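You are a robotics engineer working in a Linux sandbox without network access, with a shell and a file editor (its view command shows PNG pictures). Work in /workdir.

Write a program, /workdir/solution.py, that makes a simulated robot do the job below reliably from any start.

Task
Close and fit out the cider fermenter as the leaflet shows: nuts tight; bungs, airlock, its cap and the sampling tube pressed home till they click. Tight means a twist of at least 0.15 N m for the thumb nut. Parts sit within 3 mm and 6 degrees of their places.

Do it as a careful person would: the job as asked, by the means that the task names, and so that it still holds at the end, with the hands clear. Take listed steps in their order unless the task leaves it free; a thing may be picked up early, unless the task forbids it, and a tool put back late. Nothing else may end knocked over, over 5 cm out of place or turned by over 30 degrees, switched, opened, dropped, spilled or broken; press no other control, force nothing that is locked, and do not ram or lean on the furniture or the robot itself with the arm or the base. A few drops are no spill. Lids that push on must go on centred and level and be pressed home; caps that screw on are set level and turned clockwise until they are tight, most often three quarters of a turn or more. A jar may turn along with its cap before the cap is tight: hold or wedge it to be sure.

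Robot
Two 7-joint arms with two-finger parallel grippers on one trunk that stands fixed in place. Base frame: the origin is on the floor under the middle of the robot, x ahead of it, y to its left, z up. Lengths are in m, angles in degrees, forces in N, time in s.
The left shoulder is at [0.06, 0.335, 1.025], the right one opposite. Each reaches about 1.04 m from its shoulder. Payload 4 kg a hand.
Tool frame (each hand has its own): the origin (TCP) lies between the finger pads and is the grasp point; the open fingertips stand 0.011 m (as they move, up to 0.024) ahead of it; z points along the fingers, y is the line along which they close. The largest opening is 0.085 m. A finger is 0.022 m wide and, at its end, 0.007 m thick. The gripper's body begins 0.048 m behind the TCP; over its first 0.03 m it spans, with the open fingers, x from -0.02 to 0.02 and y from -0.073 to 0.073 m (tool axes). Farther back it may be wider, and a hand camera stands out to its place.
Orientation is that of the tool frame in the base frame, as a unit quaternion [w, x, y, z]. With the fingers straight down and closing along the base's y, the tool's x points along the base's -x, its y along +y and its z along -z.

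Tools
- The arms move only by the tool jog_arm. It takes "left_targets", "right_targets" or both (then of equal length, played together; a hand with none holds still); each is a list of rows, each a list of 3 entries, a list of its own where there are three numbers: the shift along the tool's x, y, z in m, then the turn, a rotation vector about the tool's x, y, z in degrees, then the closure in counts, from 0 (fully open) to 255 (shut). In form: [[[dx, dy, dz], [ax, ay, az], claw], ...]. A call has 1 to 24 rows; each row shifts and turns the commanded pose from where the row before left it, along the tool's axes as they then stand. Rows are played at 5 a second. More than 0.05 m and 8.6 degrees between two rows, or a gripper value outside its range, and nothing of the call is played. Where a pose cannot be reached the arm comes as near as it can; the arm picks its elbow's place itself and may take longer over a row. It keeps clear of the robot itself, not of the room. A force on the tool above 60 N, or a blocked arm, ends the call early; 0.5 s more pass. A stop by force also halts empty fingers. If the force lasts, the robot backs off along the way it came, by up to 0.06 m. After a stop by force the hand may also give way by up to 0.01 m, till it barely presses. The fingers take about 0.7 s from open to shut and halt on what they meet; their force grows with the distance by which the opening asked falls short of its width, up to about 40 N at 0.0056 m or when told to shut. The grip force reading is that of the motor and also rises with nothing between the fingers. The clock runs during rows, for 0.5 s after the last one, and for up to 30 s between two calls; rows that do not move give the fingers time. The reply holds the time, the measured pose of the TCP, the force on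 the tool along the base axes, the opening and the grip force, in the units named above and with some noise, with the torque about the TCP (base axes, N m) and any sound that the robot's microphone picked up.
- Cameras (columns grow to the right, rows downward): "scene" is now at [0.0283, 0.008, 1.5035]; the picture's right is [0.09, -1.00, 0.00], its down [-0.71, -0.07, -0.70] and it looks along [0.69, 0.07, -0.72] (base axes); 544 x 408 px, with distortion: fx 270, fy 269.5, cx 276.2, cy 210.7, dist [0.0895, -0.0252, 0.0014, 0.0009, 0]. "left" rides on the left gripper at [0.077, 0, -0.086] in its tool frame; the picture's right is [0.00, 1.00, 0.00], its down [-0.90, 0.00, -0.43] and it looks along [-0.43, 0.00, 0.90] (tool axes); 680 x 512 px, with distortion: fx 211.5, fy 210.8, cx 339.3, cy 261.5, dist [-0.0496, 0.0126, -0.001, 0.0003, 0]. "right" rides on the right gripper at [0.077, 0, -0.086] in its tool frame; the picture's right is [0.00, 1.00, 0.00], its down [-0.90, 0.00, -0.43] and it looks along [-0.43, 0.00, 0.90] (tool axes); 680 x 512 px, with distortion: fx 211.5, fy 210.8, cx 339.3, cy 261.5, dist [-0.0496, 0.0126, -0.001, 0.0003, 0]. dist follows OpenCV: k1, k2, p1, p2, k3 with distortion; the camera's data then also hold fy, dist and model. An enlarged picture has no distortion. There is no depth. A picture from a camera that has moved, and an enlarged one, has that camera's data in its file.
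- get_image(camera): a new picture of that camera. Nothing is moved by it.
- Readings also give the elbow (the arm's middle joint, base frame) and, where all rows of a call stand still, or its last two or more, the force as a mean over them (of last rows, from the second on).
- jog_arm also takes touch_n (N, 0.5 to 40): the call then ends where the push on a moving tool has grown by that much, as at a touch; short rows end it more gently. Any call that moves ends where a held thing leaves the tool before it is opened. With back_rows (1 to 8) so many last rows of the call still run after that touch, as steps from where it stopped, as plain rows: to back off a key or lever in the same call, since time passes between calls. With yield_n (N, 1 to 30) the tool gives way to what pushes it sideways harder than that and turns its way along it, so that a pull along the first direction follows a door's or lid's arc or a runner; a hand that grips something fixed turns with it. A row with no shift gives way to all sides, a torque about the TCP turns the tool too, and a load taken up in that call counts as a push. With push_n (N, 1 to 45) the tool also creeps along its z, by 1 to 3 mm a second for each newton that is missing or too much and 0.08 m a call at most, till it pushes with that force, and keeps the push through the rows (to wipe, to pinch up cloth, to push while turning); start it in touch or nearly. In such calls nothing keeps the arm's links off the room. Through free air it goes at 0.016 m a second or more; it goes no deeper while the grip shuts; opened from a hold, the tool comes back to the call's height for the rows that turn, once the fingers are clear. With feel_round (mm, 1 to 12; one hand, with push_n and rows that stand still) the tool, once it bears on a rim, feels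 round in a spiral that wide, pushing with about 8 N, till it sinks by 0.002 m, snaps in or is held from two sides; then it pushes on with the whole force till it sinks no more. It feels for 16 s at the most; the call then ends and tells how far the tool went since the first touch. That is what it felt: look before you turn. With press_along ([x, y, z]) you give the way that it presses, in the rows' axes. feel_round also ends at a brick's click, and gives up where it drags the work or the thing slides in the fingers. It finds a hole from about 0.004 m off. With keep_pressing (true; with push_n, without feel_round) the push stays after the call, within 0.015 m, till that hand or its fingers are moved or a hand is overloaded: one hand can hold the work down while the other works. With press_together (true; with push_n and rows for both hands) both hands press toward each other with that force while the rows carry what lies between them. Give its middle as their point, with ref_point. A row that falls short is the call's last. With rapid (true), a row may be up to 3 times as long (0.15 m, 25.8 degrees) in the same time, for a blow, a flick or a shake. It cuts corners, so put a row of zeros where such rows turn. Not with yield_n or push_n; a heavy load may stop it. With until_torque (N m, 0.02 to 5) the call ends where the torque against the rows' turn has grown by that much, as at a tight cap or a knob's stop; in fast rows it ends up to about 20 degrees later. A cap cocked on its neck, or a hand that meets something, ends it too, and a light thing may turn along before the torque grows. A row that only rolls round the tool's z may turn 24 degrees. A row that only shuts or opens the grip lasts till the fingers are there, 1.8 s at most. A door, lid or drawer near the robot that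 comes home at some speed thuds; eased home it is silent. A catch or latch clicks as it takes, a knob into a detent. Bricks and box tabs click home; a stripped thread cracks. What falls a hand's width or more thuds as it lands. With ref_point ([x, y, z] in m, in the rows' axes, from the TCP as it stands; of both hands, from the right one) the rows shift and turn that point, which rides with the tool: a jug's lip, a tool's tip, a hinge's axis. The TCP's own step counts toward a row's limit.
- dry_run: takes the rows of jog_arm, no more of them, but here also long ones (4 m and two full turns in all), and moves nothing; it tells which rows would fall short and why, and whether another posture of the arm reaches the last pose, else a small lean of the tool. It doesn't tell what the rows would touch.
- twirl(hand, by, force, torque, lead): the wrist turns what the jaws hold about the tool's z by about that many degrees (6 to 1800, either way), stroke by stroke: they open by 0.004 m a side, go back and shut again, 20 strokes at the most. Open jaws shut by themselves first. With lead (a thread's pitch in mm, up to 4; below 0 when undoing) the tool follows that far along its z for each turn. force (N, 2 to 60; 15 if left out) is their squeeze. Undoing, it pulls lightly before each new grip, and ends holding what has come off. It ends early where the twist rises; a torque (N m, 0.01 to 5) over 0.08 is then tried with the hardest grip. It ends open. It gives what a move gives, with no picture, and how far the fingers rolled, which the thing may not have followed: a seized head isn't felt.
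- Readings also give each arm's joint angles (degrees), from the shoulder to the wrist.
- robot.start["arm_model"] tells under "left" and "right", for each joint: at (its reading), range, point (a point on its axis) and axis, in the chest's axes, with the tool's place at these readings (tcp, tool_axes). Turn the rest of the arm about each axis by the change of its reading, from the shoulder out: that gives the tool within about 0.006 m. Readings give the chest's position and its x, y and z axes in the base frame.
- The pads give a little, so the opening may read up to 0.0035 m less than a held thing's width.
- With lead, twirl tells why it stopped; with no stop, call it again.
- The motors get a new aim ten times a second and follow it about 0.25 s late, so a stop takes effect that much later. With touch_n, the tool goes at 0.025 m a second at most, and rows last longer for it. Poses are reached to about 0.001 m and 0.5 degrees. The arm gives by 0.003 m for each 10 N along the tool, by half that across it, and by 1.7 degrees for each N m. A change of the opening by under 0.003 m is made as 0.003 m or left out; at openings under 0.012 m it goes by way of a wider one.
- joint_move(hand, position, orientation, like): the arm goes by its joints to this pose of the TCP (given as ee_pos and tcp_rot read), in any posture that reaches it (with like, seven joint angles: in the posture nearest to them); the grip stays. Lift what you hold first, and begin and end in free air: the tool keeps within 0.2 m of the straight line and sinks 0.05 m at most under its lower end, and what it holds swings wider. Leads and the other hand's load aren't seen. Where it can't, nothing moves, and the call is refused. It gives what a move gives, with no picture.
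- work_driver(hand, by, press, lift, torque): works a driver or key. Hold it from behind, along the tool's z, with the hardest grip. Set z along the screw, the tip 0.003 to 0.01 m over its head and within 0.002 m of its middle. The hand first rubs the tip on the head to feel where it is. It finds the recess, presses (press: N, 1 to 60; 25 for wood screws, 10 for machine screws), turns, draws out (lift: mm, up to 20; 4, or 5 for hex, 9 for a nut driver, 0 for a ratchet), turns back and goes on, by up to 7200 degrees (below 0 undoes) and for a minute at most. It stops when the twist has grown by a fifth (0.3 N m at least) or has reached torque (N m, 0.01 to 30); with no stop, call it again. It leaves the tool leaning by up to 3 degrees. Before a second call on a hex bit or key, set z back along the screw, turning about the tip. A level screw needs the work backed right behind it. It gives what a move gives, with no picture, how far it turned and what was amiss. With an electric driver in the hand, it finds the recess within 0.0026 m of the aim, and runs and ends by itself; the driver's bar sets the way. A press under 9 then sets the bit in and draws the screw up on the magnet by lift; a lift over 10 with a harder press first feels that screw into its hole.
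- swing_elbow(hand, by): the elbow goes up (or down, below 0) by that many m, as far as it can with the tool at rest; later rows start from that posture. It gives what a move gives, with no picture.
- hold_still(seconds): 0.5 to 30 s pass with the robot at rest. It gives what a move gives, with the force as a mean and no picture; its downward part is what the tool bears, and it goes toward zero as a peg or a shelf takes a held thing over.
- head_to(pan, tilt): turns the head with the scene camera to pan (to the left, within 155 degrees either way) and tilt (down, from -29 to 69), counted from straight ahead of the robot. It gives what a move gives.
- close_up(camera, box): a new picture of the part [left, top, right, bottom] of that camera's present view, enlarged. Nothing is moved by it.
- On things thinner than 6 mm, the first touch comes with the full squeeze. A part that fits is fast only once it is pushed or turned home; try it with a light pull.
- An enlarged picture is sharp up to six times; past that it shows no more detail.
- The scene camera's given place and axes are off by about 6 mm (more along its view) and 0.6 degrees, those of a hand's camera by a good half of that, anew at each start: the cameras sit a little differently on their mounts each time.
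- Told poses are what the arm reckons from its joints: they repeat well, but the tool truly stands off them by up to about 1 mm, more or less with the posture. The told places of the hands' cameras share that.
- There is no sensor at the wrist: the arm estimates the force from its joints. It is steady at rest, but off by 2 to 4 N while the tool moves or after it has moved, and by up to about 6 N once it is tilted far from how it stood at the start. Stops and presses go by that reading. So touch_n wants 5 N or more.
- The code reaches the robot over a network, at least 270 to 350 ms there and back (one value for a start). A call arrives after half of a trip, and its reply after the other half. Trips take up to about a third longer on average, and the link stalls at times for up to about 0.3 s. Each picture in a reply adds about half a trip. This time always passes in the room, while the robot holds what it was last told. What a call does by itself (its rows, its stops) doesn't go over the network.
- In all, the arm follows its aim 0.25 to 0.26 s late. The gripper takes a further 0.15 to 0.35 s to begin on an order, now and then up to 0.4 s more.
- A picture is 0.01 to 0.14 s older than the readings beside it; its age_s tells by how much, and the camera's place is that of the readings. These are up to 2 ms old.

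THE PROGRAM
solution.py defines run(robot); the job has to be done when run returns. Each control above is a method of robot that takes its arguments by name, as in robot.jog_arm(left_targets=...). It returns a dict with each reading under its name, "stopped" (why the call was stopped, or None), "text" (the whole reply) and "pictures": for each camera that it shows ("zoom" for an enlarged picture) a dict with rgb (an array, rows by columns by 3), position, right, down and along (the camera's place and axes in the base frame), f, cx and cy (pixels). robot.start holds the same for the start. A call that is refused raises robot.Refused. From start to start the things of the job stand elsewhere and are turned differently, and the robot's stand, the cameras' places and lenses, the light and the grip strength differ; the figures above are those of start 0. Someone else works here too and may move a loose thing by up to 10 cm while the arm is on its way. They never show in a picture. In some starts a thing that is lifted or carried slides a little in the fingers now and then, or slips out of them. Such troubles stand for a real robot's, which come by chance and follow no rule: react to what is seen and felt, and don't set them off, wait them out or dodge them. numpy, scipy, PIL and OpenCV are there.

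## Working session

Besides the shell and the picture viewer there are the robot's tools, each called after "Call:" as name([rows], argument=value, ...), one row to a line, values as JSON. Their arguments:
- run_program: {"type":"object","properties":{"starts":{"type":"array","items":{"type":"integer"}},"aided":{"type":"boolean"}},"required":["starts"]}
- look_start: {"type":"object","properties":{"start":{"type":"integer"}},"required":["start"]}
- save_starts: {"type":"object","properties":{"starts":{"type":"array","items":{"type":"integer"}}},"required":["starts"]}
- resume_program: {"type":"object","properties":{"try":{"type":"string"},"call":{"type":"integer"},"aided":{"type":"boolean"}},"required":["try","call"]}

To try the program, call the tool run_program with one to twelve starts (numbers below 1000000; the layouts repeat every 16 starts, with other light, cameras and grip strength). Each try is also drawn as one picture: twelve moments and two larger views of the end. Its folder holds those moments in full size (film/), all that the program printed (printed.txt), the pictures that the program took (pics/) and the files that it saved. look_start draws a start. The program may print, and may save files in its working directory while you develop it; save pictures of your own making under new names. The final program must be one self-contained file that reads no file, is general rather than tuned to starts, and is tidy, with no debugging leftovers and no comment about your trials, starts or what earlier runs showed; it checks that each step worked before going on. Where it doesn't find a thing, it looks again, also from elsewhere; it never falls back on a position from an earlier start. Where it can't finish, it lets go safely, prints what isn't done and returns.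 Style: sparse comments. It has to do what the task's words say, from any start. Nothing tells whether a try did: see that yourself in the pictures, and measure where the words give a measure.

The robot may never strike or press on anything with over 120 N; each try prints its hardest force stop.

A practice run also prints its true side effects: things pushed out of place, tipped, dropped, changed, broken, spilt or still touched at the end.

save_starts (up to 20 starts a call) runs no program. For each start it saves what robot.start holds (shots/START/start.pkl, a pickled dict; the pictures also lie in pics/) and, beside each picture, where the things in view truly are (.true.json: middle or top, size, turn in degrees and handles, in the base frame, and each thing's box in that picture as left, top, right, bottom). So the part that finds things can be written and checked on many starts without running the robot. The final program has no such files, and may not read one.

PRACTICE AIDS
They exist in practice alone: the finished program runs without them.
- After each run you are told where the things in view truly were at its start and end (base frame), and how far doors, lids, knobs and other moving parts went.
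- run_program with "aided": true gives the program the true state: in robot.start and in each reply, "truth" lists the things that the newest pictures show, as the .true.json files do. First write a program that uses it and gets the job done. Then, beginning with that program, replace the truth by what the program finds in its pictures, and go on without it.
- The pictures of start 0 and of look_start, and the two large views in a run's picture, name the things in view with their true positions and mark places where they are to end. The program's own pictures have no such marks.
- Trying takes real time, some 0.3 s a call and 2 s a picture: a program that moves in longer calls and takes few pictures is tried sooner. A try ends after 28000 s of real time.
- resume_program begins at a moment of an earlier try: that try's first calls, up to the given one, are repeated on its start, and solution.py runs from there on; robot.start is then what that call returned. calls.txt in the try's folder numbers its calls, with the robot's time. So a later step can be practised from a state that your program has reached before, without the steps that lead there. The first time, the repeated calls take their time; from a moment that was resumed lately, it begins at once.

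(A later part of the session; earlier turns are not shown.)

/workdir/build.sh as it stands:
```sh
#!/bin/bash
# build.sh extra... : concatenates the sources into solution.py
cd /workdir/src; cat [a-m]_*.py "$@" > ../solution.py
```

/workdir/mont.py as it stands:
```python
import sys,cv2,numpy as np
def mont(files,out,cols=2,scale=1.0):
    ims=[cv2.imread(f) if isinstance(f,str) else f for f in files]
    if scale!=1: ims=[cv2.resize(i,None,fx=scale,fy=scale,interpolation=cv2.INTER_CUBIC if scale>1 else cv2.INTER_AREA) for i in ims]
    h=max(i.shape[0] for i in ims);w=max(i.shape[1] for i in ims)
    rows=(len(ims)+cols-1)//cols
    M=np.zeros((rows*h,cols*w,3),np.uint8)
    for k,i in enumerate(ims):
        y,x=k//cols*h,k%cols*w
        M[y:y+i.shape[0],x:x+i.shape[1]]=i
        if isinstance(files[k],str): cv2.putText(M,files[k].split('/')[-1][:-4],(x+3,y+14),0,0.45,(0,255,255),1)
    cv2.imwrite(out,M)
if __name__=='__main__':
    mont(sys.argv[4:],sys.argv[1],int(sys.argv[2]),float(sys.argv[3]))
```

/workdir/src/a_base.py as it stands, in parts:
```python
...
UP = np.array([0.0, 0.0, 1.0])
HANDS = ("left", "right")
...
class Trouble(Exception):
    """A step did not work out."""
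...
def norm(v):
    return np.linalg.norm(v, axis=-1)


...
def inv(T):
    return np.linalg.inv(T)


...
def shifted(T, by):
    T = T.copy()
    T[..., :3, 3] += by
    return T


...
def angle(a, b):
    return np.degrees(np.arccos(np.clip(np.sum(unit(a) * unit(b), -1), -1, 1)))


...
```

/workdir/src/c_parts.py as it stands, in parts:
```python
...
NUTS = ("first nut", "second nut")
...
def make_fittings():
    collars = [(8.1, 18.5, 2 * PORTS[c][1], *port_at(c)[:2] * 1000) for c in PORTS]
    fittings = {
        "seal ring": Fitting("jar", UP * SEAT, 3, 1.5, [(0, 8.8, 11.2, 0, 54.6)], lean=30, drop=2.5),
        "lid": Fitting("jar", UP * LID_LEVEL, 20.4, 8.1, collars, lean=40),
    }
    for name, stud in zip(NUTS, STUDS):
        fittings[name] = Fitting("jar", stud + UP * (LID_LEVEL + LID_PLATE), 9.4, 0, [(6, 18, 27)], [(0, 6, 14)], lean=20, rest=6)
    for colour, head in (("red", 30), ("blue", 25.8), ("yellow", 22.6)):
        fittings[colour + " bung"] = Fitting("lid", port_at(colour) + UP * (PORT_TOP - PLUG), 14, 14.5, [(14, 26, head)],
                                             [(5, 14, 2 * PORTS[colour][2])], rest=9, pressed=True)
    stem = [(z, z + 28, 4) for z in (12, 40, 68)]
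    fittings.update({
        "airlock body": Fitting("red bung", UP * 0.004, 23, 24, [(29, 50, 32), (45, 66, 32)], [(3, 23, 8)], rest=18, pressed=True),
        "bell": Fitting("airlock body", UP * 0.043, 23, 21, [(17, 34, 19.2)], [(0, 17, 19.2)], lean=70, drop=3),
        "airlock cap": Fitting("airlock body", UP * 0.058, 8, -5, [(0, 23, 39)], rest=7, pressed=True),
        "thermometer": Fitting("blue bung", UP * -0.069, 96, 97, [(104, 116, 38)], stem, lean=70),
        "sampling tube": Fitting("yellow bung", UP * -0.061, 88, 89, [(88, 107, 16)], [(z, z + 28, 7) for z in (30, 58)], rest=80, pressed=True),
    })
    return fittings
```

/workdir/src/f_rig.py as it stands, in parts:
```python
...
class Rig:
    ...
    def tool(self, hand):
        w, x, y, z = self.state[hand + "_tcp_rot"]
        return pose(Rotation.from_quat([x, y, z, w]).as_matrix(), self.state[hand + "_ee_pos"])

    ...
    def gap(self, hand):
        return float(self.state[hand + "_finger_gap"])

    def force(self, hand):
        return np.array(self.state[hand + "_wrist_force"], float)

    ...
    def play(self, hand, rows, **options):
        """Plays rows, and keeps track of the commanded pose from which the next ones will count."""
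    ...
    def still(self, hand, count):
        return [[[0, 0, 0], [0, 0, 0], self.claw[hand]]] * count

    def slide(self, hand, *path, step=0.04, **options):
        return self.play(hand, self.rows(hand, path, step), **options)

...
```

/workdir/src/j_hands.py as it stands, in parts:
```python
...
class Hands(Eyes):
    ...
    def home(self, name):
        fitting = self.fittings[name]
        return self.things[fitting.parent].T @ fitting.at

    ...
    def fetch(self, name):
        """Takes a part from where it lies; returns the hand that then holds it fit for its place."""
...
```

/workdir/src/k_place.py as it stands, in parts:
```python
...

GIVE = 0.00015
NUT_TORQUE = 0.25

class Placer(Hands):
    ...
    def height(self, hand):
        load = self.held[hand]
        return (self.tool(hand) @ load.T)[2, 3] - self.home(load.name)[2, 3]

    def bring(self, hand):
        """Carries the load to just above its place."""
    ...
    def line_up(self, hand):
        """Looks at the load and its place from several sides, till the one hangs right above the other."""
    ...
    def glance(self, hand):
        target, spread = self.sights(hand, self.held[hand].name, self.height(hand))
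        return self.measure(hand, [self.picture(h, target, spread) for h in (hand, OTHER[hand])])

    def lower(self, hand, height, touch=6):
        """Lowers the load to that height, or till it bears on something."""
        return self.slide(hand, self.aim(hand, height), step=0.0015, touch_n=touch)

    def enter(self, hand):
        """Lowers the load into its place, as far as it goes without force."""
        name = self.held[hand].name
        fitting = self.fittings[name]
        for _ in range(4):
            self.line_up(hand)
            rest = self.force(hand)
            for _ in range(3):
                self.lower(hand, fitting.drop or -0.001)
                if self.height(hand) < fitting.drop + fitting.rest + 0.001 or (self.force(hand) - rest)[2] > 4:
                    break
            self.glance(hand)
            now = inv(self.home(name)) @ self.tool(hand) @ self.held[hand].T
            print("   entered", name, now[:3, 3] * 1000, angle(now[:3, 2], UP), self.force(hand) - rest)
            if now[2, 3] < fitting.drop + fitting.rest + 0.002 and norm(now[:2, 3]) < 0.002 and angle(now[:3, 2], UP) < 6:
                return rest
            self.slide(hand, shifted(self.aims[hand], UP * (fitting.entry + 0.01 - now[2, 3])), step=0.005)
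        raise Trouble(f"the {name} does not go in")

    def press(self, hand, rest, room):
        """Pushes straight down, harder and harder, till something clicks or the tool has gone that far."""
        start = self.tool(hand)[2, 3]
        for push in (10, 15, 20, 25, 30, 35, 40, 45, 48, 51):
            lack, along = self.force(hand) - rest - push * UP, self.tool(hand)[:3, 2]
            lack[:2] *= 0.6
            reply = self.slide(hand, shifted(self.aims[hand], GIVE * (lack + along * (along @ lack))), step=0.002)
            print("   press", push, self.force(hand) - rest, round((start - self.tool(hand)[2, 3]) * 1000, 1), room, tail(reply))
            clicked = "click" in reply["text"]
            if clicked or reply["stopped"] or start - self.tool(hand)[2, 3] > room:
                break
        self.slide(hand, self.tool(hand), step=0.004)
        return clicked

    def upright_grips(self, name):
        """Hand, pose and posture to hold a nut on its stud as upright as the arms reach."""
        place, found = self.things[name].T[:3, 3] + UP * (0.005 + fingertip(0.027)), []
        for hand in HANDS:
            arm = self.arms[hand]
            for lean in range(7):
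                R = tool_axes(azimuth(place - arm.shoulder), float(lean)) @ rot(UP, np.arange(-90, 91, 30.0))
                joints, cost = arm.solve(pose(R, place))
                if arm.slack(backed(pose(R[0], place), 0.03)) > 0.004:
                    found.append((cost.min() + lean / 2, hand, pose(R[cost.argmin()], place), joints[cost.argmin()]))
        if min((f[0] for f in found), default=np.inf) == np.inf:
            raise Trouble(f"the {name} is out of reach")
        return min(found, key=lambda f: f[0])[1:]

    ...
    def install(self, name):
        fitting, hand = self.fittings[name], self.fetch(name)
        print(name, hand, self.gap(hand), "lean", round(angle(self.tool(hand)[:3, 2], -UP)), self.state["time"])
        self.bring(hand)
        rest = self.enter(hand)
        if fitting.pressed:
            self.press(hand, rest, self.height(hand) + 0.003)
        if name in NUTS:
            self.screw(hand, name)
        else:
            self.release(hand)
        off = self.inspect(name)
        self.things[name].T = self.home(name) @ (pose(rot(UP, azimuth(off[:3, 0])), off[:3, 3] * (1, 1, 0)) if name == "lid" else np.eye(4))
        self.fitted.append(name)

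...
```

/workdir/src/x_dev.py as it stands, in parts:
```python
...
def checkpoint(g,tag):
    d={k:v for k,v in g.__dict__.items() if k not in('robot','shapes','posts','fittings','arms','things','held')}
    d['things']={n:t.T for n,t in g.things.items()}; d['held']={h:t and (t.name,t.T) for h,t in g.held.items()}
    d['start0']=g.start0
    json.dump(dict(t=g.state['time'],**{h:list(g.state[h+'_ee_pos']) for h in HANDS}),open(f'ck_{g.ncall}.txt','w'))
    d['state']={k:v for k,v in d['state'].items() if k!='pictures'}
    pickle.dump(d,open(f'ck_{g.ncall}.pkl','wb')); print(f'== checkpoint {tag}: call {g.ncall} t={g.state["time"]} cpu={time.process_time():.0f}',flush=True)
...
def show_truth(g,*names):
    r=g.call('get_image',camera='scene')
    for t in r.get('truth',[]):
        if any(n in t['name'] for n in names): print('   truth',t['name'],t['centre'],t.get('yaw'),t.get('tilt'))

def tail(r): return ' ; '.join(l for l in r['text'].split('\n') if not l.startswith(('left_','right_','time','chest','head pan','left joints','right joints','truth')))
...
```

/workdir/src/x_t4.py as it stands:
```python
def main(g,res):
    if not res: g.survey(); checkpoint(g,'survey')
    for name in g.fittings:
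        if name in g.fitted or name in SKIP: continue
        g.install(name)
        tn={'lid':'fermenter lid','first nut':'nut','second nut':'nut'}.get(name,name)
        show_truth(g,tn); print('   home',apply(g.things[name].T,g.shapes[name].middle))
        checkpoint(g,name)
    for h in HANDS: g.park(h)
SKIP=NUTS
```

```bash
cd /workdir; head -30 runs/017_start0/printed.txt | cut -c1-230; grep -E "^#(20[2-5])" runs/017_start0/log.txt | cut -c1-300;  python3 mont.py /tmp/m.jpg 3 0.7 runs/017_start0/p0{206,207,224,226,241,243}_o.jpg
```

```text
resumed /workdir/runs/011_start0/ck_126.pkl 260.2 259.8
red bung left 0.0228 lean 15 289.1
  p[147, 150] red bung t=302.6 place [0.73 0.55] shifts [[0.0, -0.0, -0.3], [-0.2, 0.1, 0.5]] part [0.79 0.75] off [ 0.47  0.47 -0.04] [-0.1 -0.3 -0.1]
  p[152, 153] red bung t=305.5 place [0.78 0.59] shifts [[0.1, 0.0, -0.3], [0.0, 0.0, 0.5]] part [0.8  0.73] off [ 0.04 -0.01 -0.11] [ 0.1  0.  -0. ]
  p[158, 159] red bung t=315.1 place [0.81 0.64] shifts [[0.2, -0.1, -0.3], [0.5, -0.1, 0.4]] part [0.81 0.72] off [ 0.3   0.18 -0.31] [ 0.  -0.1  0. ]
   entered red bung [0.0769 0.1717 9.6837] 0.2500745743069926 [-0.3  0.4  1.9]
   press 10 [-0.7  0.5  4. ] 0.0 0.012683430037266793 
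   press 15 [-1.7  0.9  6.7] 0.4 0.012683430037266793 
   press 20 [-0.3  0.8  9.5] 2.1 0.012683430037266793 
   press 25 [-3.6  2.  12.1] 3.8 0.012683430037266793 
   press 30 [-6.1  3.1 17.2] 4.3 0.012683430037266793 
   press 35 [-7.3  3.5 21.1] 4.8 0.012683430037266793 
   press 40 [-9.   4.4 26. ] 5.4 0.012683430037266793 
   press 45 [-9.2  4.3 30.7] 5.9 0.012683430037266793 
   press 48 [-11.4   5.4  35.4] 6.6 0.012683430037266793 
   press 51 [-12.1   5.4  37.9] 7.2 0.012683430037266793 
   inspect red bung [173, 174] [0.86 0.88] [ 0.0056 -0.045   3.1079] 2.6
   truth red bung [0.748, 0.053, 0.916] -139.0 3
   home [0.7467 0.0536 0.9129]
== checkpoint red bung: call 175 t=338.4 cpu=7
blue bung left 0.0218 lean 5 367.9
  p[196, 198] blue bung t=389.6 place [0.73 0.57] shifts [[-0.3, 0.1, -0.1], [-0.3, -0.2, 0.2]] part [0.75 0.79] off [-0.54  0.05 -2.24] [ 0.3  0.1 -0.2]
  p[200, 201] blue bung t=392.3 place [0.76 0.59] shifts [[-0.3, -0.0, -0.1], [-0.2, -0.1, 0.2]] part [0.77 0.81] off [0.02 0.1  0.24] [ 0.1 -0.  -0. ]
  p[206, 207] blue bung t=402.8 place [0.77 0.58] shifts [[-0.0, 0.1, 0.1], [-0.1, -0.1, 0.1]] part [0.77 0.76] off [ 0.05  0.18 -0.03] [ 0.2 -0.1 -0. ]
   entered blue bung [ 0.3751  0.4654 11.3807] 0.4566528041484853 [ 0.6 -0.1  1.6]
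  p[210, 212] blue bung t=409.4 place [0.73 0.58] shifts [[0.6, -0.4, -0.2], [0.5, -0.5, 0.1]] part [0.76 0.79] off [ 0.89 -0.31 -0.13] [-0.1  0.   0. ]
  p[214, 215] blue bung t=411.9 place [0.73 0.58] shifts [[0.4, -0.1, -0.2], [0.2, -0.4, 0.2]] part [0.76 0.77] off [-0.23 -0.09  0.35] [ 0. -0. -0.]
  p[220, 221] blue bung t=421.8 place [0.74 0.58] shifts [[0.3, -0.2, -0.1], [0.3, -0.2, 0.1]] part [0.78 0.74] off [ 0.01  0.4  -0.09] [ 0.  -0.1 -0. ]
   entered blue bung [-0.3491  0.7604 11.5867] 0.10593748761138198 [1.3 0.3 1.1]
  p[224, 226] blue bung t=428.3 place [0.24 0.58] shifts [[-0.2, 0.6, -1.3], [0.3, -0.2, 0.1]] part [0.81 0.79] off [ 0.49 -0.69 -0.53] [-0.1 -0.3 -0.2]
#202 jog_arm left {} rows=1 t=395.9 p=[0.7026, 0.0909, 0.9608] q=[15, 56, -18, 34, 14, 86, 1] F=[-0.3, -0.5, -0.7] M=[-0.09, 0.03, -0.19] gap=0.0265 gf=39.8 | 
#203 jog_arm left {'touch_n': 6} rows=14 t=398.7 p=[0.7027, 0.0908, 0.9534] q=[15, 56, -18, 35, 14, 85, 1] F=[0.6, -0.8, 0.8] M=[-0.12, 0.08, -0.03] gap=0.0265 gf=39.7 | stopped in row 9 (left hand): the force on the tool changed by as much as was asked; the commanded pose now lies on the row's line
#204 jog_arm left {'touch_n': 6} rows=9 t=400.7 p=[0.7031, 0.0902, 0.9527] q=[15, 56, -18, 35, 14, 85, 1] F=[0.5, -0.6, 0.8] M=[-0.09, 0.02, -0.07] gap=0.0265 gf=39.6 | stopped in row 5 (left hand): the force on the tool changed by as much as was asked; the commanded pose now lies on the row's line,
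#205 jog_arm left {'touch_n': 6} rows=9 t=402.8 p=[0.7029, 0.0903, 0.9526] q=[15, 56, -18, 36, 14, 84, 1] F=[0.3, -0.6, 0.9] M=[-0.1, 0.04, -0.07] gap=0.0265 gf=39.4 | stopped in row 5 (left hand): the force on the tool changed by as much as was asked; the commanded pose now lies on the row's line, 
```

View /tmp/m.jpg

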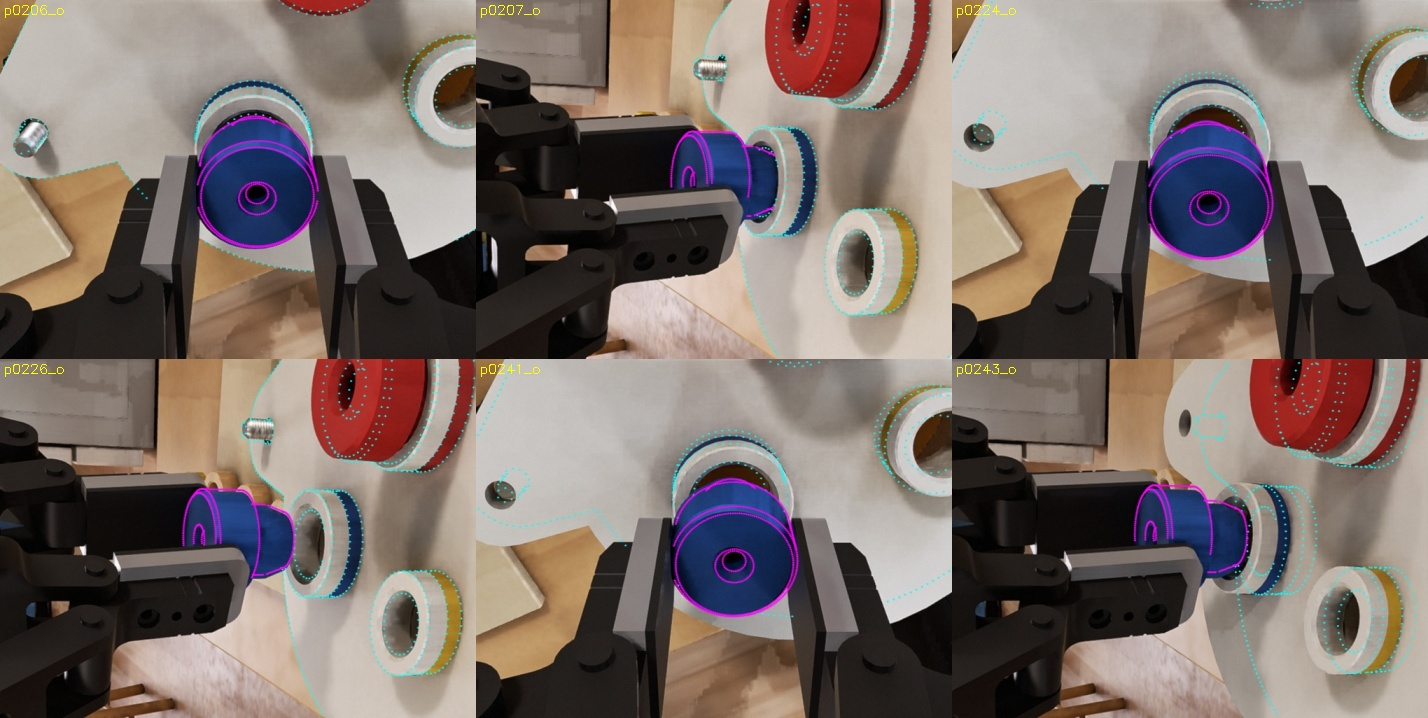

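```bash
cd /workdir; sed -i 's/rest=9, pressed=True/rest=11.5, pressed=True/' src/c_parts.py
cat > src/x_t5.py <<'EOF'
def main(g,res):
    for name in NUTS:
        if name in g.fitted: continue
        g.install(name); show_truth(g,'nut','cider fermenter'); checkpoint(g,name)
    hand=g.fetch('red bung'); g.bring(hand); g.line_up(hand); checkpoint(g,'lined')
EOF
./build.sh x_log.py x_dev.py x_t5.py;  grep -E "^#(15[4-9]|16[0-9]|17[0-2])" runs/017_start0/log.txt | cut -c1-200
```

```text
#154 jog_arm left {} rows=1 t=308.5 p=[0.741, 0.0558, 0.9588] q=[17, 55, -16, 38, 13, 73, -1] F=[-0.6, -0.1, -1.6] M=[-0.14, -0.08, 0.07] gap=0.0289 gf=39.9 | 
#155 jog_arm left {'touch_n': 6} rows=14 t=311.2 p=[0.7413, 0.0561, 0.9508] q=[17, 55, -16, 39, 13, 72, -1] F=[-0.3, -0.6, 0.0] M=[-0.13, -0.14, 0.09] gap=0.0289 gf=39.9 | stopped in row 9 (left hand)
#156 jog_arm left {'touch_n': 6} rows=8 t=313.1 p=[0.7411, 0.0559, 0.9505] q=[17, 56, -16, 38, 13, 73, 0] F=[0.4, -0.1, 1.0] M=[-0.13, -0.01, 0.06] gap=0.0289 gf=39.7 | stopped in row 5 (left hand): t
#157 jog_arm left {'touch_n': 6} rows=8 t=315.1 p=[0.7409, 0.056, 0.9502] q=[17, 56, -15, 38, 13, 73, 0] F=[-0.9, 0.3, 0.3] M=[-0.07, 0.04, -0.05] gap=0.0289 gf=39.3 | stopped in row 5 (left hand): th
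#158 close_up  {'camera': 'left', 'box': [256, 232, 421, 356]}
#159 close_up  {'camera': 'right', 'box': [282, 205, 395, 291]}
#160 jog_arm left {} rows=2 t=318.4 p=[0.741, 0.0559, 0.9502] q=[17, 56, -15, 38, 13, 73, 0] F=[-1.3, 0.4, 2.4] M=[-0.05, 0.05, -0.03] gap=0.0289 gf=40.0 | 
#161 jog_arm left {} rows=2 t=320.2 p=[0.7412, 0.0559, 0.9498] q=[17, 55, -15, 39, 13, 72, -1] F=[-2.3, 0.8, 5.1] M=[-0.07, -0.01, -0.09] gap=0.0289 gf=39.6 | 
#162 jog_arm left {} rows=2 t=321.4 p=[0.7424, 0.0556, 0.9481] q=[17, 55, -15, 40, 13, 71, -1] F=[-0.9, 0.7, 7.9] M=[-0.2, -0.07, -0.12] gap=0.0286 gf=39.2 | 
#163 jog_arm left {} rows=3 t=323.0 p=[0.7424, 0.0555, 0.9464] q=[17, 55, -15, 40, 13, 71, -1] F=[-4.2, 1.9, 10.5] M=[-0.18, 0.09, -0.13] gap=0.0286 gf=40.2 | 
#164 jog_arm left {} rows=3 t=324.5 p=[0.7425, 0.0555, 0.9459] q=[17, 55, -15, 40, 13, 70, -1] F=[-6.7, 3.0, 15.6] M=[-0.16, 0.11, -0.13] gap=0.0279 gf=39.4 | 
#165 jog_arm left {} rows=3 t=326.0 p=[0.7427, 0.0554, 0.9454] q=[17, 55, -15, 41, 13, 70, -1] F=[-7.9, 3.4, 19.5] M=[-0.14, 0.11, -0.13] gap=0.0279 gf=39.5 | 
#166 jog_arm left {} rows=3 t=327.5 p=[0.7429, 0.0554, 0.9448] q=[17, 55, -15, 41, 13, 69, -1] F=[-9.6, 4.3, 24.4] M=[-0.21, 0.12, -0.15] gap=0.0279 gf=40.1 | 
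#167 jog_arm left {} rows=3 t=329.0 p=[0.7427, 0.0552, 0.9443] q=[17, 54, -15, 42, 13, 68, -1] F=[-9.8, 4.2, 29.1] M=[-0.16, 0.07, -0.13] gap=0.0279 gf=39.6 | 
#168 jog_arm left {} rows=3 t=330.4 p=[0.7431, 0.0547, 0.9436] q=[16, 54, -15, 43, 13, 67, -1] F=[-12.0, 5.3, 33.8] M=[-0.25, -0.04, -0.09] gap=0.0275 gf=39.5 | 
#169 jog_arm left {} rows=3 t=332.0 p=[0.744, 0.0547, 0.943] q=[16, 54, -15, 44, 13, 66, -1] F=[-12.7, 5.3, 36.3] M=[-0.24, -0.18, -0.07] gap=0.0275 gf=39.7 | 
#170 jog_arm left {} rows=10 t=334.9 p=[0.7427, 0.055, 0.942] q=[16, 53, -15, 45, 13, 66, -2] F=[-3.3, 2.2, 0.0] M=[-0.21, -0.03, -0.12] gap=0.0275 gf=39.6 | 
#171 jog_arm left {} rows=2 t=336.8 p=[0.7437, 0.0543, 0.943] q=[16, 53, -15, 45, 13, 65, -2] F=[-1.1, 0.5, 0.0] M=[-0.15, -0.16, -0.15] gap=0.0401 gf=0.1 | 
#172 jog_arm left {} rows=4 t=338.4 p=[0.7302, 0.0607, 0.9902] q=[16, 49, -15, 44, 12, 70, -2] F=[0.1, -0.1, -1.5] M=[-0.28, -0.03, -0.01] gap=0.0394 gf=0.0 | 
```

Call:
resume_program(try="011_start0", call=126, aided=true)

```text
start 0: the program ran to its end; ended at 870 s after 121 calls; force stops 0; side effects: wj red bung is still touched; picture: runs/018_start0/film.png
truly, at the start (base frame, m): cider fermenter middle [0.728, 0.057, 0.828], turned -101.0 degrees; seal ring middle [0.881, -0.321, 0.752], turned -46.0 degrees; fermenter lid middle [0.805, 0.382, 0.771], turned -90.0 degrees; airlock bell middle [0.708, -0.318, 0.767], turned 42.0 degrees; thermometer middle [0.69, -0.217, 0.761], turned 20.0 degrees; thumb nut middle [0.729, 0.204, 0.749], turned 153.0 degrees; thumb nut middle [0.567, 0.232, 0.749], turned 67.0 degrees; red bung middle [0.666, 0.488, 0.764], turned -90.0 degrees; blue bung middle [0.666, 0.436, 0.764], turned -90.0 degrees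; yellow bung middle [0.668, 0.533, 0.753], turned 108.0 degrees; airlock body middle [0.584, 0.055, 0.756], turned -51.0 degrees; airlock cap middle [0.728, -0.395, 0.76], turned -177.0 degrees; sampling tube middle [0.714, -0.154, 0.81], turned -76.0 degrees
truly, at the end (base frame, m): cider fermenter middle [0.727, 0.058, 0.828], turned -100.0 degrees; fermenter lid middle [0.729, 0.058, 0.904], turned -100.0 degrees; airlock bell middle [0.708, -0.318, 0.767], turned 42.0 degrees; thermometer middle [0.69, -0.217, 0.761], turned 20.0 degrees; thumb nut middle [0.701, -0.022, 0.912], turned -143.0 degrees; thumb nut middle [0.73, 0.142, 0.912], turned 51.0 degrees; red bung middle [0.745, 0.055, 0.932], turned -137.0 degrees; blue bung middle [0.666, 0.436, 0.764], turned -90.0 degrees; yellow bung middle [0.668, 0.533, 0.753], turned 108.0 degrees; airlock body middle [0.584, 0.055, 0.756], turned -51.0 degrees; airlock cap middle [0.728, -0.395, 0.76], turned -177.0 degrees; sampling tube middle [0.714, -0.154, 0.81], turned -76.0 degrees; airlock board middle [0.736, -0.246, 0.78], turned -76.0 degrees; lid board middle [0.76, 0.382, 0.752], turned -90.0 degrees; cider fermenter leaflet middle [1.046, 0.338, 0.873], turned -89.0 degrees; gingham towel middle [0.996, -0.346, 0.76], its own corners [[1.112, -0.256, 0.741], [1.047, -0.357, 0.741], [0.896, -0.403, 0.741], [1.009, -0.236, 0.745]], 26% lying open
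.2, -0.2], [0.7, 0.3, -0.2]] part [0.49 0.61] off [ 0.16 -0.03 -0.15] [-0. -0. -0.]
  p[154, 155] first nut t=310.6 place [0.64 0.75] shifts [[-0.1, -0.1, -0.5], [0.4, 0.2, -0.1]] part [0.48 0.64] off [-0.36  0.32  0.15] [0.5 1.1 0.1]
   entered first nut [ 0.1435 -0.5485  5.8187] 1.045128691492708 [-1.8  1.1  0. ]
   twirl fingers rolled: 890.0 ; strokes: 6 [0.7279 0.141  0.9325] 5.809834120185549
   twirl fingers rolled: 720.0 ; strokes: 5 [0.7262 0.1421 0.9314] 5.809964872742068
   twirl fingers rolled: 592.0 ; strokes: 6 ; stopped: the twist at the wrist rose to the torque asked for [0.7289 0.1421 0.9293] 6.052376822354194
   inspect first nut [164, 165] [0.5  0.48] [ 0.1003 -0.8776 -0.1895] 1.5
   truth cider fermenter [0.727, 0.059, 0.828] -100.0 0
   truth thumb nut [0.729, 0.204, 0.749] 153.0 0
   truth thumb nut [0.729, 0.143, 0.912] 51.0 0
   truth cider fermenter leaflet [1.046, 0.338, 0.873] -89.0 0
== checkpoint first nut: call 166 t=524.1 cpu=6
second nut left 0.0255 lean 15 560.2
  p[189, 191] second nut t=584.3 place [0.66 0.66] shifts [[0.2, -0.5, -0.9], [0.1, -0.2, -1.0]] part [0.59 0.61] off [-1.07  2.69  2.19] [ 2.   1.4 -0.2]
  p[193, 194] second nut t=586.9 place [0.67 0.68] shifts [[0.1, 0.0, -0.7], [0.1, -0.2, -0.9]] part [0.57 0.59] off [ 0.27  0.01 -0.09] [0.3 0.  0. ]
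  p[197, 198] second nut t=592.8 place [0.71 0.69] shifts [[0.2, -0.1, -0.8], [0.1, -0.1, -0.9]] part [0.56 0.63] off [ 0.22  0.47 -0.02] [1.8 0.2 0.1]
   entered second nut [ 0.1827 -0.4585  5.6689] 1.7092696561035687 [0.3 0.1 0.8]
   twirl fingers rolled: 880.0 ; strokes: 6 [ 0.6996 -0.0208  0.933 ] 5.502245064270512
   twirl fingers rolled: 720.0 ; strokes: 5 [ 0.7001 -0.0205  0.9305] 5.5131602798327
   twirl fingers rolled: 553.0 ; strokes: 6 ; stopped: the twist at the wrist rose to the torque asked for [ 0.6996 -0.0214  0.9274] 6.257014656062866
   inspect second nut [217, 218] [0.57 0.47] [-0.0112 -0.1592  0.0642] 0.2
   truth cider fermenter [0.727, 0.058, 0.828] -100.0 0
   truth thumb nut [0.701, -0.022, 0.912] -143.0 0
   truth thumb nut [0.73, 0.142, 0.912] 51.0 0
== checkpoint second nut: call 219 t=812.6 cpu=12
  p[240, 242] red bung t=863.9 place [0.73 0.66] shifts [[-0.1, 0.1, 0.1], [0.1, -0.0, 0.6]] part [0.77 0.79] off [-0.11  0.42 -0.4 ] [ 0.4  0.2 -0.3]
  p[244, 245] red bung t=866.9 place [0.75 0.7 ] shifts [[-0.0, 0.1, 0.0], [0.1, -0.1, 0.6]] part [0.78 0.77] off [-0.33 -0.16 -0.28] [-0.2  0.2  0. ]
== checkpoint lined: call 246 t=869.9 cpu=17
```

```bash
cd /workdir; cat > src/x_t6.py <<'EOF'
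def main(g,res):
    hand='left' if g.held['left'] else 'right'
    g.lower(hand,-0.001); rest=g.force(hand); print(g.height(hand),rest)
    for push in (15,25,35,45,45):
        r=g.play(hand,g.still(hand,12),push_n=push,press_along=(g.tool(hand)[:3,:3].T@-UP).tolist())
        print(push,g.state['time'],g.tool(hand)[:3,3],round(g.height(hand)*1000,1),g.force(hand)-rest,g.gap(hand),tail(r))
        g.glance(hand)
        if 'click' in r['text']: break
    show_truth(g,'red bung')
EOF
./build.sh x_log.py x_dev.py x_t6.py
```

```text
(no output)
```

Call:
resume_program(try="018_start0", call=246, aided=true)

```text
start 0: the program ran to its end; ended at 901 s after 17 calls; force stops 0; side effects: wj fermenter lid is still touched; wj red bung is still touched; picture: runs/019_start0/film.png
truly, at the start (base frame, m): cider fermenter middle [0.728, 0.057, 0.828], turned -101.0 degrees; seal ring middle [0.881, -0.321, 0.752], turned -46.0 degrees; fermenter lid middle [0.805, 0.382, 0.771], turned -90.0 degrees; airlock bell middle [0.708, -0.318, 0.767], turned 42.0 degrees; thermometer middle [0.69, -0.217, 0.761], turned 20.0 degrees; thumb nut middle [0.729, 0.204, 0.749], turned 153.0 degrees; thumb nut middle [0.567, 0.232, 0.749], turned 67.0 degrees; red bung middle [0.666, 0.488, 0.764], turned -90.0 degrees; blue bung middle [0.666, 0.436, 0.764], turned -90.0 degrees; yellow bung middle [0.668, 0.533, 0.753], turned 108.0 degrees; airlock body middle [0.584, 0.055, 0.756], turned -51.0 degrees; airlock cap middle [0.728, -0.395, 0.76], turned -177.0 degrees; sampling tube middle [0.714, -0.154, 0.81], turned -76.0 degrees
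truly, at the end (base frame, m): cider fermenter middle [0.727, 0.058, 0.828], turned -100.0 degrees; fermenter lid middle [0.73, 0.058, 0.904], turned -100.0 degrees; airlock bell middle [0.708, -0.318, 0.767], turned 42.0 degrees; thermometer middle [0.69, -0.217, 0.761], turned 20.0 degrees; thumb nut middle [0.701, -0.021, 0.912], turned -145.0 degrees; thumb nut middle [0.73, 0.142, 0.912], turned 51.0 degrees; red bung middle [0.747, 0.055, 0.914], turned -137.0 degrees; blue bung middle [0.666, 0.436, 0.764], turned -90.0 degrees; yellow bung middle [0.668, 0.533, 0.753], turned 108.0 degrees; airlock body middle [0.584, 0.055, 0.756], turned -51.0 degrees; airlock cap middle [0.728, -0.395, 0.76], turned -177.0 degrees; sampling tube middle [0.714, -0.154, 0.81], turned -76.0 degrees; airlock board middle [0.736, -0.246, 0.78], turned -76.0 degrees; lid board middle [0.76, 0.382, 0.752], turned -90.0 degrees; cider fermenter leaflet middle [1.046, 0.338, 0.873], turned -89.0 degrees; gingham towel middle [0.996, -0.346, 0.76], its own corners [[1.112, -0.256, 0.741], [1.047, -0.357, 0.741], [0.896, -0.403, 0.741], [1.009, -0.236, 0.745]], 26% lying open
resumed /workdir/runs/018_start0/ck_246.pkl 870.3 869.9
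0.009695799768650093 [ 0.7  0.5 -0.6]
15 876.8 [0.7404 0.0573 0.9454] 4.6 [-7.5  3.  16. ] 0.0279 
  p[249, 250] red bung t=876.8 place [0.82 0.63] shifts [[0.3, -0.1, 0.1], [0.1, 0.3, 0.3]] part [0.8 0.9] off [0.27 0.12 0.75] [-0.4  0.2  0.1]
25 882.2 [0.7405 0.0571 0.9403] 0.4 [-9.3  3.7 25.1] 0.0279 heard: snap
  p[252, 253] red bung t=882.2 place [0.79 0.63] shifts [[0.2, -0.0, 0.0], [-0.1, 0.2, 0.3]] part [0.81 0.94] off [-0.67 -0.17  0.26] [-0.3  1.7 -0. ]
35 887.3 [0.7418 0.0567 0.94  ] 0.4 [-13.    5.1  35.8] 0.0279 
  p[255, 256] red bung t=887.3 place [0.63 0.47] shifts [[-0.5, 0.0, -1.6], [-1.2, 0.4, -0.3]] part [0.77 0.93] off [-0.92 -0.22 -0.58] [-0.   0.8 -0. ]
45 893.1 [0.741  0.057  0.9379] -2.2 [-5.7  0.9  1.7] 0.0275 stops so far: 1 ; stopped in row 12 (left hand): the arm was blocked (hand on something outside); the commanded pose is now the measured one
  p[258, 259] red bung t=893.1 place [0.83 0.63] shifts [[0.2, -0.2, -0.0], [0.1, -0.1, 0.2]] part [0.76 0.36] off [-0.24 -0.27  1.39] [-0.4  0.5  0. ]
45 898.7 [0.7409 0.0571 0.9378] -0.9 [-7.   2.6  1.9] 0.0275 stops so far: 2 ; stopped in row 12 (left hand): the arm was blocked (hand on something outside); the commanded pose is now the measured one
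  p[261, 262] red bung t=898.7 place [0.8  0.62] shifts [[0.2, -0.4, 0.1], [-0.2, 0.2, 0.1]] part [0.81 0.94] off [0.02 0.06 1.27] [ 0.1  0.1 -0. ]
   truth red bung [0.747, 0.055, 0.914] -137.0 0
```

```bash
cd /workdir; cat > src/x_t6.py <<'EOF'
def main(g,res):
    hand='left' if g.held['left'] else 'right'
    g.lower(hand,-0.001); rest=g.force(hand); print(g.height(hand),rest)
    def rep(tag,r): print(tag,g.state['time'],g.tool(hand)[:3,3],round(g.height(hand)*1000,1),g.force(hand)-rest,g.state[hand+'_wrist_torque'],round(angle(g.tool(hand)[:3,2],-UP),1),tail(r))
    for push in (10,15,20,25,30):
        r=g.play(hand,g.still(hand,10),push_n=push,yield_n=2,press_along=(g.tool(hand)[:3,:3].T@-UP).tolist())
        rep(push,r)
        if 'snap' in r['text']: break
    g.glance(hand)
    rep('still',g.play(hand,g.still(hand,3)))
    A=g.aims[hand].copy()
    for d in ([0,0,-5],[0,0,-10],[-3,0,-10],[-3,3,-10],[0,0,-10],[0,0,0]):
        g.slide(hand,shifted(A,np.array(d)/1000),step=0.002); rep(d,g.play(hand,g.still(hand,3)))
    show_truth(g,'red bung')
EOF
./build.sh x_log.py x_dev.py x_t6.py
```

```text
(no output)
```

Call:
resume_program(try="018_start0", call=246, aided=true)

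```text
start 0: the program ran to its end; ended at 909 s after 21 calls; force stops 0; side effects: wj red bung is still touched; picture: runs/020_start0/film.png
truly, at the start (base frame, m): cider fermenter middle [0.728, 0.057, 0.828], turned -101.0 degrees; seal ring middle [0.881, -0.321, 0.752], turned -46.0 degrees; fermenter lid middle [0.805, 0.382, 0.771], turned -90.0 degrees; airlock bell middle [0.708, -0.318, 0.767], turned 42.0 degrees; thermometer middle [0.69, -0.217, 0.761], turned 20.0 degrees; thumb nut middle [0.729, 0.204, 0.749], turned 153.0 degrees; thumb nut middle [0.567, 0.232, 0.749], turned 67.0 degrees; red bung middle [0.666, 0.488, 0.764], turned -90.0 degrees; blue bung middle [0.666, 0.436, 0.764], turned -90.0 degrees; yellow bung middle [0.668, 0.533, 0.753], turned 108.0 degrees; airlock body middle [0.584, 0.055, 0.756], turned -51.0 degrees; airlock cap middle [0.728, -0.395, 0.76], turned -177.0 degrees; sampling tube middle [0.714, -0.154, 0.81], turned -76.0 degrees
truly, at the end (base frame, m): cider fermenter middle [0.727, 0.058, 0.828], turned -100.0 degrees; fermenter lid middle [0.729, 0.058, 0.904], turned -100.0 degrees; airlock bell middle [0.708, -0.318, 0.767], turned 42.0 degrees; thermometer middle [0.69, -0.217, 0.761], turned 20.0 degrees; thumb nut middle [0.701, -0.022, 0.912], turned -145.0 degrees; thumb nut middle [0.729, 0.142, 0.912], turned 52.0 degrees; red bung middle [0.746, 0.055, 0.913], turned -137.0 degrees; blue bung middle [0.666, 0.436, 0.764], turned -90.0 degrees; yellow bung middle [0.668, 0.533, 0.753], turned 108.0 degrees; airlock body middle [0.584, 0.055, 0.756], turned -51.0 degrees; airlock cap middle [0.728, -0.395, 0.76], turned -177.0 degrees; sampling tube middle [0.714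, -0.154, 0.81], turned -76.0 degrees; airlock board middle [0.736, -0.246, 0.78], turned -76.0 degrees; lid board middle [0.76, 0.382, 0.752], turned -90.0 degrees; cider fermenter leaflet middle [1.046, 0.338, 0.873], turned -89.0 degrees; gingham towel middle [0.996, -0.346, 0.76], its own corners [[1.112, -0.256, 0.741], [1.047, -0.357, 0.741], [0.896, -0.403, 0.741], [1.009, -0.236, 0.745]], 26% lying open
resumed /workdir/runs/018_start0/ck_246.pkl 870.3 869.9
0.009695799768650093 [ 0.7  0.5 -0.6]
10 876.4 [0.7403 0.0573 0.9463] 5.5 [-1.7  0.1 10.3] [-0.14, 0.02, -0.12] 15.4 
15 879.3 [0.7396 0.0573 0.9454] 4.7 [-1.8  0.6 15.1] [-0.15, 0.01, -0.08] 15.8 
20 882.2 [0.7396 0.0574 0.9444] 3.7 [-1.5 -0.1 20.5] [-0.15, -0.05, -0.09] 16.3 
25 885.0 [0.7396 0.0575 0.9404] -0.2 [-2.   0.5 24.7] [-0.14, -0.08, 0.0] 16.5 heard: snap
  p[252, 253] red bung t=885.0 place [0.83 0.61] shifts [[0.3, 0.2, -0.1], [-0.0, 0.3, 0.2]] part [0.83 0.93] off [0.43 0.1  0.76] [-0.5  0.2  0.1]
still 888.3 [0.7396 0.0575 0.9404] 0.5 [-2.   0.5 24.9] [-0.15, -0.08, 0.0] 16.5 
[0, 0, -5] 891.4 [0.7396 0.0574 0.94  ] 0.2 [-1.4  0.3 29. ] [-0.19, -0.12, -0.03] 17.0 
[0, 0, -10] 894.5 [0.7396 0.0573 0.9397] -0.1 [-4.7  1.5 34.7] [-0.21, -0.14, 0.01] 17.4 
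[-3, 0, -10] 897.8 [0.7395 0.0573 0.9396] -0.1 [-3.4  0.4  2. ] [-0.14, -0.06, -0.01] 17.6 stops so far: 1
[-3, 3, -10] 901.3 [0.7396 0.0574 0.9396] -0.2 [ 1.7 -3.6  8.9] [-0.19, -0.23, 0.02] 17.5 stops so far: 1
[0, 0, -10] 904.4 [0.7398 0.0573 0.9396] -0.2 [-7.8  2.5 10.9] [-0.18, -0.18, -0.04] 17.1 stops so far: 1
[0, 0, 0] 908.0 [0.74   0.0572 0.9397] -0.2 [-3.9  0.5  0.1] [-0.18, -0.27, -0.03] 16.6 stops so far: 1
   truth red bung [0.746, 0.055, 0.913] -137.0 0
```

```bash
cd /workdir; python3 - <<'EOF'
f='src/k_place.py'
s=open(f).read()
a=s.index('    def enter('); b=s.index('    def upright_grips(')
s=s[:a]+'''    def enter(self, hand):
        """Lowers the load into its place, as far as it goes without force."""
        name = self.held[hand].name
        fitting = self.fittings[name]
        for _ in range(4):
            self.line_up(hand)
            for _ in range(3):
                before = self.height(hand)
                self.lower(hand, fitting.drop or -0.001)
                if self.height(hand) < fitting.drop + fitting.rest + 0.001 or self.height(hand) > before - 0.001:
                    break
            self.glance(hand)
            now = inv(self.home(name)) @ self.tool(hand) @ self.held[hand].T
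            print("   entered", name, now[:3, 3] * 1000, angle(now[:3, 2], UP))
            depth = fitting.entry - 0.0012 if fitting.pressed or name in NUTS else fitting.drop + 0.002
            if now[2, 3] < depth and norm(now[:2, 3]) < 0.002 and angle(now[:3, 2], UP) < 6:
                return
            self.slide(hand, shifted(self.aims[hand], UP * (fitting.entry + 0.01 - now[2, 3])), step=0.005)
        raise Trouble(f"the {name} does not go in")

    def bear_down(self, hand, push, rows=10):
        along = self.tool(hand)[:3, :3].T @ -UP
        return self.play(hand, self.still(hand, rows), push_n=push, yield_n=2, press_along=along.tolist())

    def press(self, hand, room):
        """Pushes straight down, harder and harder, till something clicks or the tool has gone that far."""
        start = self.tool(hand)[2, 3]
        for push in (10, 15, 20, 25, 30, 35, 40, 45):
            for _ in range(4):
                before = self.tool(hand)[2, 3]
                reply = self.bear_down(hand, push)
                print("   press", push, self.force(hand), round((start - self.tool(hand)[2, 3]) * 1000, 1), round(room * 1000, 1), tail(reply))
                clicked = any(word in reply["text"] for word in ("snap", "click"))
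                over = clicked or reply["stopped"] or start - self.tool(hand)[2, 3] > room
                if over or before - self.tool(hand)[2, 3] < 0.008:
                    break
            if over:
                break
        self.bear_down(hand, 1.5, 14)
        print("   eased", self.force(hand), round((start - self.tool(hand)[2, 3]) * 1000, 1))
        return clicked

'''+s[b:]
s=s.replace("        rest = self.enter(hand)\n","        self.enter(hand)\n").replace("self.press(hand, rest, self.height(hand) + 0.003)","self.press(hand, self.height(hand) + 0.003)")
s=s.replace("GIVE = 0.00015\n","")
s=s.replace('''        fitting, hand = self.fittings[name], self.fetch(name)
''','''        fitting = self.fittings[name]
        hand = next((h for h in HANDS if self.held[h]), None) or self.fetch(name)
''').replace('''        self.bring(hand)
        self.enter''','''        if not self.claims[hand]:
            self.bring(hand)
        self.enter''')
open(f,'w').write(s)
EOF
sed -i 's/^SKIP=NUTS/SKIP=()/' src/x_t4.py; ./build.sh x_log.py x_dev.py x_t4.py
```

```text
(no output)
```

Call:
resume_program(try="018_start0", call=246, aided=true)

```text
start 0: the program ran to its end; ended at 1520 s after 357 calls; force stops 0; side effects: none; picture: runs/021_start0/film.png
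truly, at the start (base frame, m): cider fermenter middle [0.728, 0.057, 0.828], turned -101.0 degrees; seal ring middle [0.881, -0.321, 0.752], turned -46.0 degrees; fermenter lid middle [0.805, 0.382, 0.771], turned -90.0 degrees; airlock bell middle [0.708, -0.318, 0.767], turned 42.0 degrees; thermometer middle [0.69, -0.217, 0.761], turned 20.0 degrees; thumb nut middle [0.729, 0.204, 0.749], turned 153.0 degrees; thumb nut middle [0.567, 0.232, 0.749], turned 67.0 degrees; red bung middle [0.666, 0.488, 0.764], turned -90.0 degrees; blue bung middle [0.666, 0.436, 0.764], turned -90.0 degrees; yellow bung middle [0.668, 0.533, 0.753], turned 108.0 degrees; airlock body middle [0.584, 0.055, 0.756], turned -51.0 degrees; airlock cap middle [0.728, -0.395, 0.76], turned -177.0 degrees; sampling tube middle [0.714, -0.154, 0.81], turned -76.0 degrees
truly, at the end (base frame, m): cider fermenter middle [0.727, 0.058, 0.828], turned -100.0 degrees; seal ring middle [0.715, 0.061, 0.89], turned -25.0 degrees; fermenter lid middle [0.729, 0.058, 0.904], turned -100.0 degrees; airlock bell middle [0.747, 0.055, 0.964], turned 19.0 degrees; thermometer middle [0.705, 0.089, 0.89], turned 94.0 degrees; thumb nut middle [0.701, -0.022, 0.912], turned -145.0 degrees; thumb nut middle [0.729, 0.142, 0.912], turned 52.0 degrees; red bung middle [0.746, 0.055, 0.913], turned -137.0 degrees; blue bung middle [0.705, 0.089, 0.913], turned -115.0 degrees; yellow bung middle [0.696, 0.036, 0.913], turned 24.0 degrees; airlock body middle [0.746, 0.055, 0.94], turned -145.0 degrees; airlock cap middle [0.746, 0.055, 0.975], turned -130.0 degrees; sampling tube middle [0.695, 0.036, 0.897], turned -71.0 degrees
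.0, 0.3, -0.7], [-0.1, -0.2, 0.3]] part [0.73 0.6 ] off [-1.01  1.78  0.05] [ 0.9  0.6 -0. ]
   entered thermometer [ 0.6351 -1.2753 94.2632] 0.7299891325351143
  p[527, 529] thermometer t=1379.3 place [0.59 0.58] shifts [[0.0, 0.1, -0.5], [-0.1, -0.1, 0.4]] part [0.72 0.61] off [-0.76  0.15  0.06] [0.2 0.4 0.1]
  p[531, 532] thermometer t=1381.9 place [0.61 0.58] shifts [[0.3, 0.2, -0.6], [-0.1, -0.2, 0.5]] part [0.76 0.57] off [-0.28  0.45 -0.39] [0.1 0.1 0. ]
  p[534, 535] thermometer t=1384.9 place [0.6  0.58] shifts [[0.2, 0.1, -0.6], [-0.1, -0.1, 0.5]] part [0.76 0.58] off [-0.02  0.16  0.45] [ 0.  0. -0.]
  p[539, 540] thermometer t=1392.4 place [0.6  0.57] shifts [[0.0, 0.1, -0.7], [-0.1, -0.2, 0.4]] part [0.77 0.61] off [-0.14  0.07 -0.21] [-0.   0.1  0. ]
   entered thermometer [ 0.4414 -0.2512 94.3465] 0.3491294255408277
  p[543, 545] thermometer t=1398.8 place [0.61 0.58] shifts [[0.0, -0.1, -0.5], [-0.1, -0.0, 0.5]] part [0.75 0.61] off [ 0.23 -0.27  0.26] [ 0.  0. -0.]
  p[548, 549] thermometer t=1402.4 place [0.6  0.58] shifts [[-0.1, -0.0, -0.7], [-0.0, -0.0, 0.5]] part [0.72 0.59] off [ 0.1  -0.22  0.1 ] [-0.1 -0.3 -0.1]
  p[554, 555] thermometer t=1421.9 place [0.5  0.56] shifts [[0.2, 0.4, -1.2], [-0.0, -0.0, 0.5]] part [0.66 0.55] off [-0.27 -0.2   0.17] [-0.2  0.3  0.1]
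   entered thermometer [-0.232   0.4463 -0.2872] 0.12213638233925132
   inspect thermometer [558, 559] [0.64 0.77] [1.2245 0.5286 0.2888] 0.6
   truth thermometer [0.705, 0.089, 0.89] 94.0 0
   home [0.7042 0.0895 0.8886]
== checkpoint thermometer: call 560 t=1427.4 cpu=56
sampling tube right 0.016 lean 20 1459.1
  p[581, 583] sampling tube t=1468.6 place [0.65 0.5 ] shifts [[-0.1, -0.2, -0.3], [0.0, 0.3, 0.4]] part [0.58 0.72] off [ 0.5  -0.19 -0.5 ] [-0.1  0.   0. ]
  p[585, 586] sampling tube t=1471.4 place [0.65 0.5 ] shifts [[-0.0, -0.3, -0.2], [0.0, 0.3, 0.5]] part [0.57 0.69] off [-0.15 -0.07  0.01] [ 0.2 -0.2 -0. ]
  p[591, 592] sampling tube t=1489.8 place [0.54 0.57] shifts [[0.1, 0.0, 0.1], [-0.0, -0.0, 0.2]] part [0.62 0.52] off [-0.71 -0.54 -0.12] [-0.5  0.5  0.1]
   entered sampling tube [ 0.9163 -0.3164 -0.2545] 0.7636301848535507
   press 10 [ 1.6 -1.7  9.9] 0.2 2.7 
   press 15 [ 2.2 -0.5 13.7] 1.1 2.7 heard: snap
   eased [2.5 0.  0.5] 1.0
   inspect sampling tube [598, 599] [0.6  0.65] [ 1.1364 -0.0719 -0.6898] 0.5
   truth sampling tube [0.695, 0.036, 0.897] -71.0 0
   home [0.695  0.0364 0.8985]
== checkpoint sampling tube: call 600 t=1504.9 cpu=62
```

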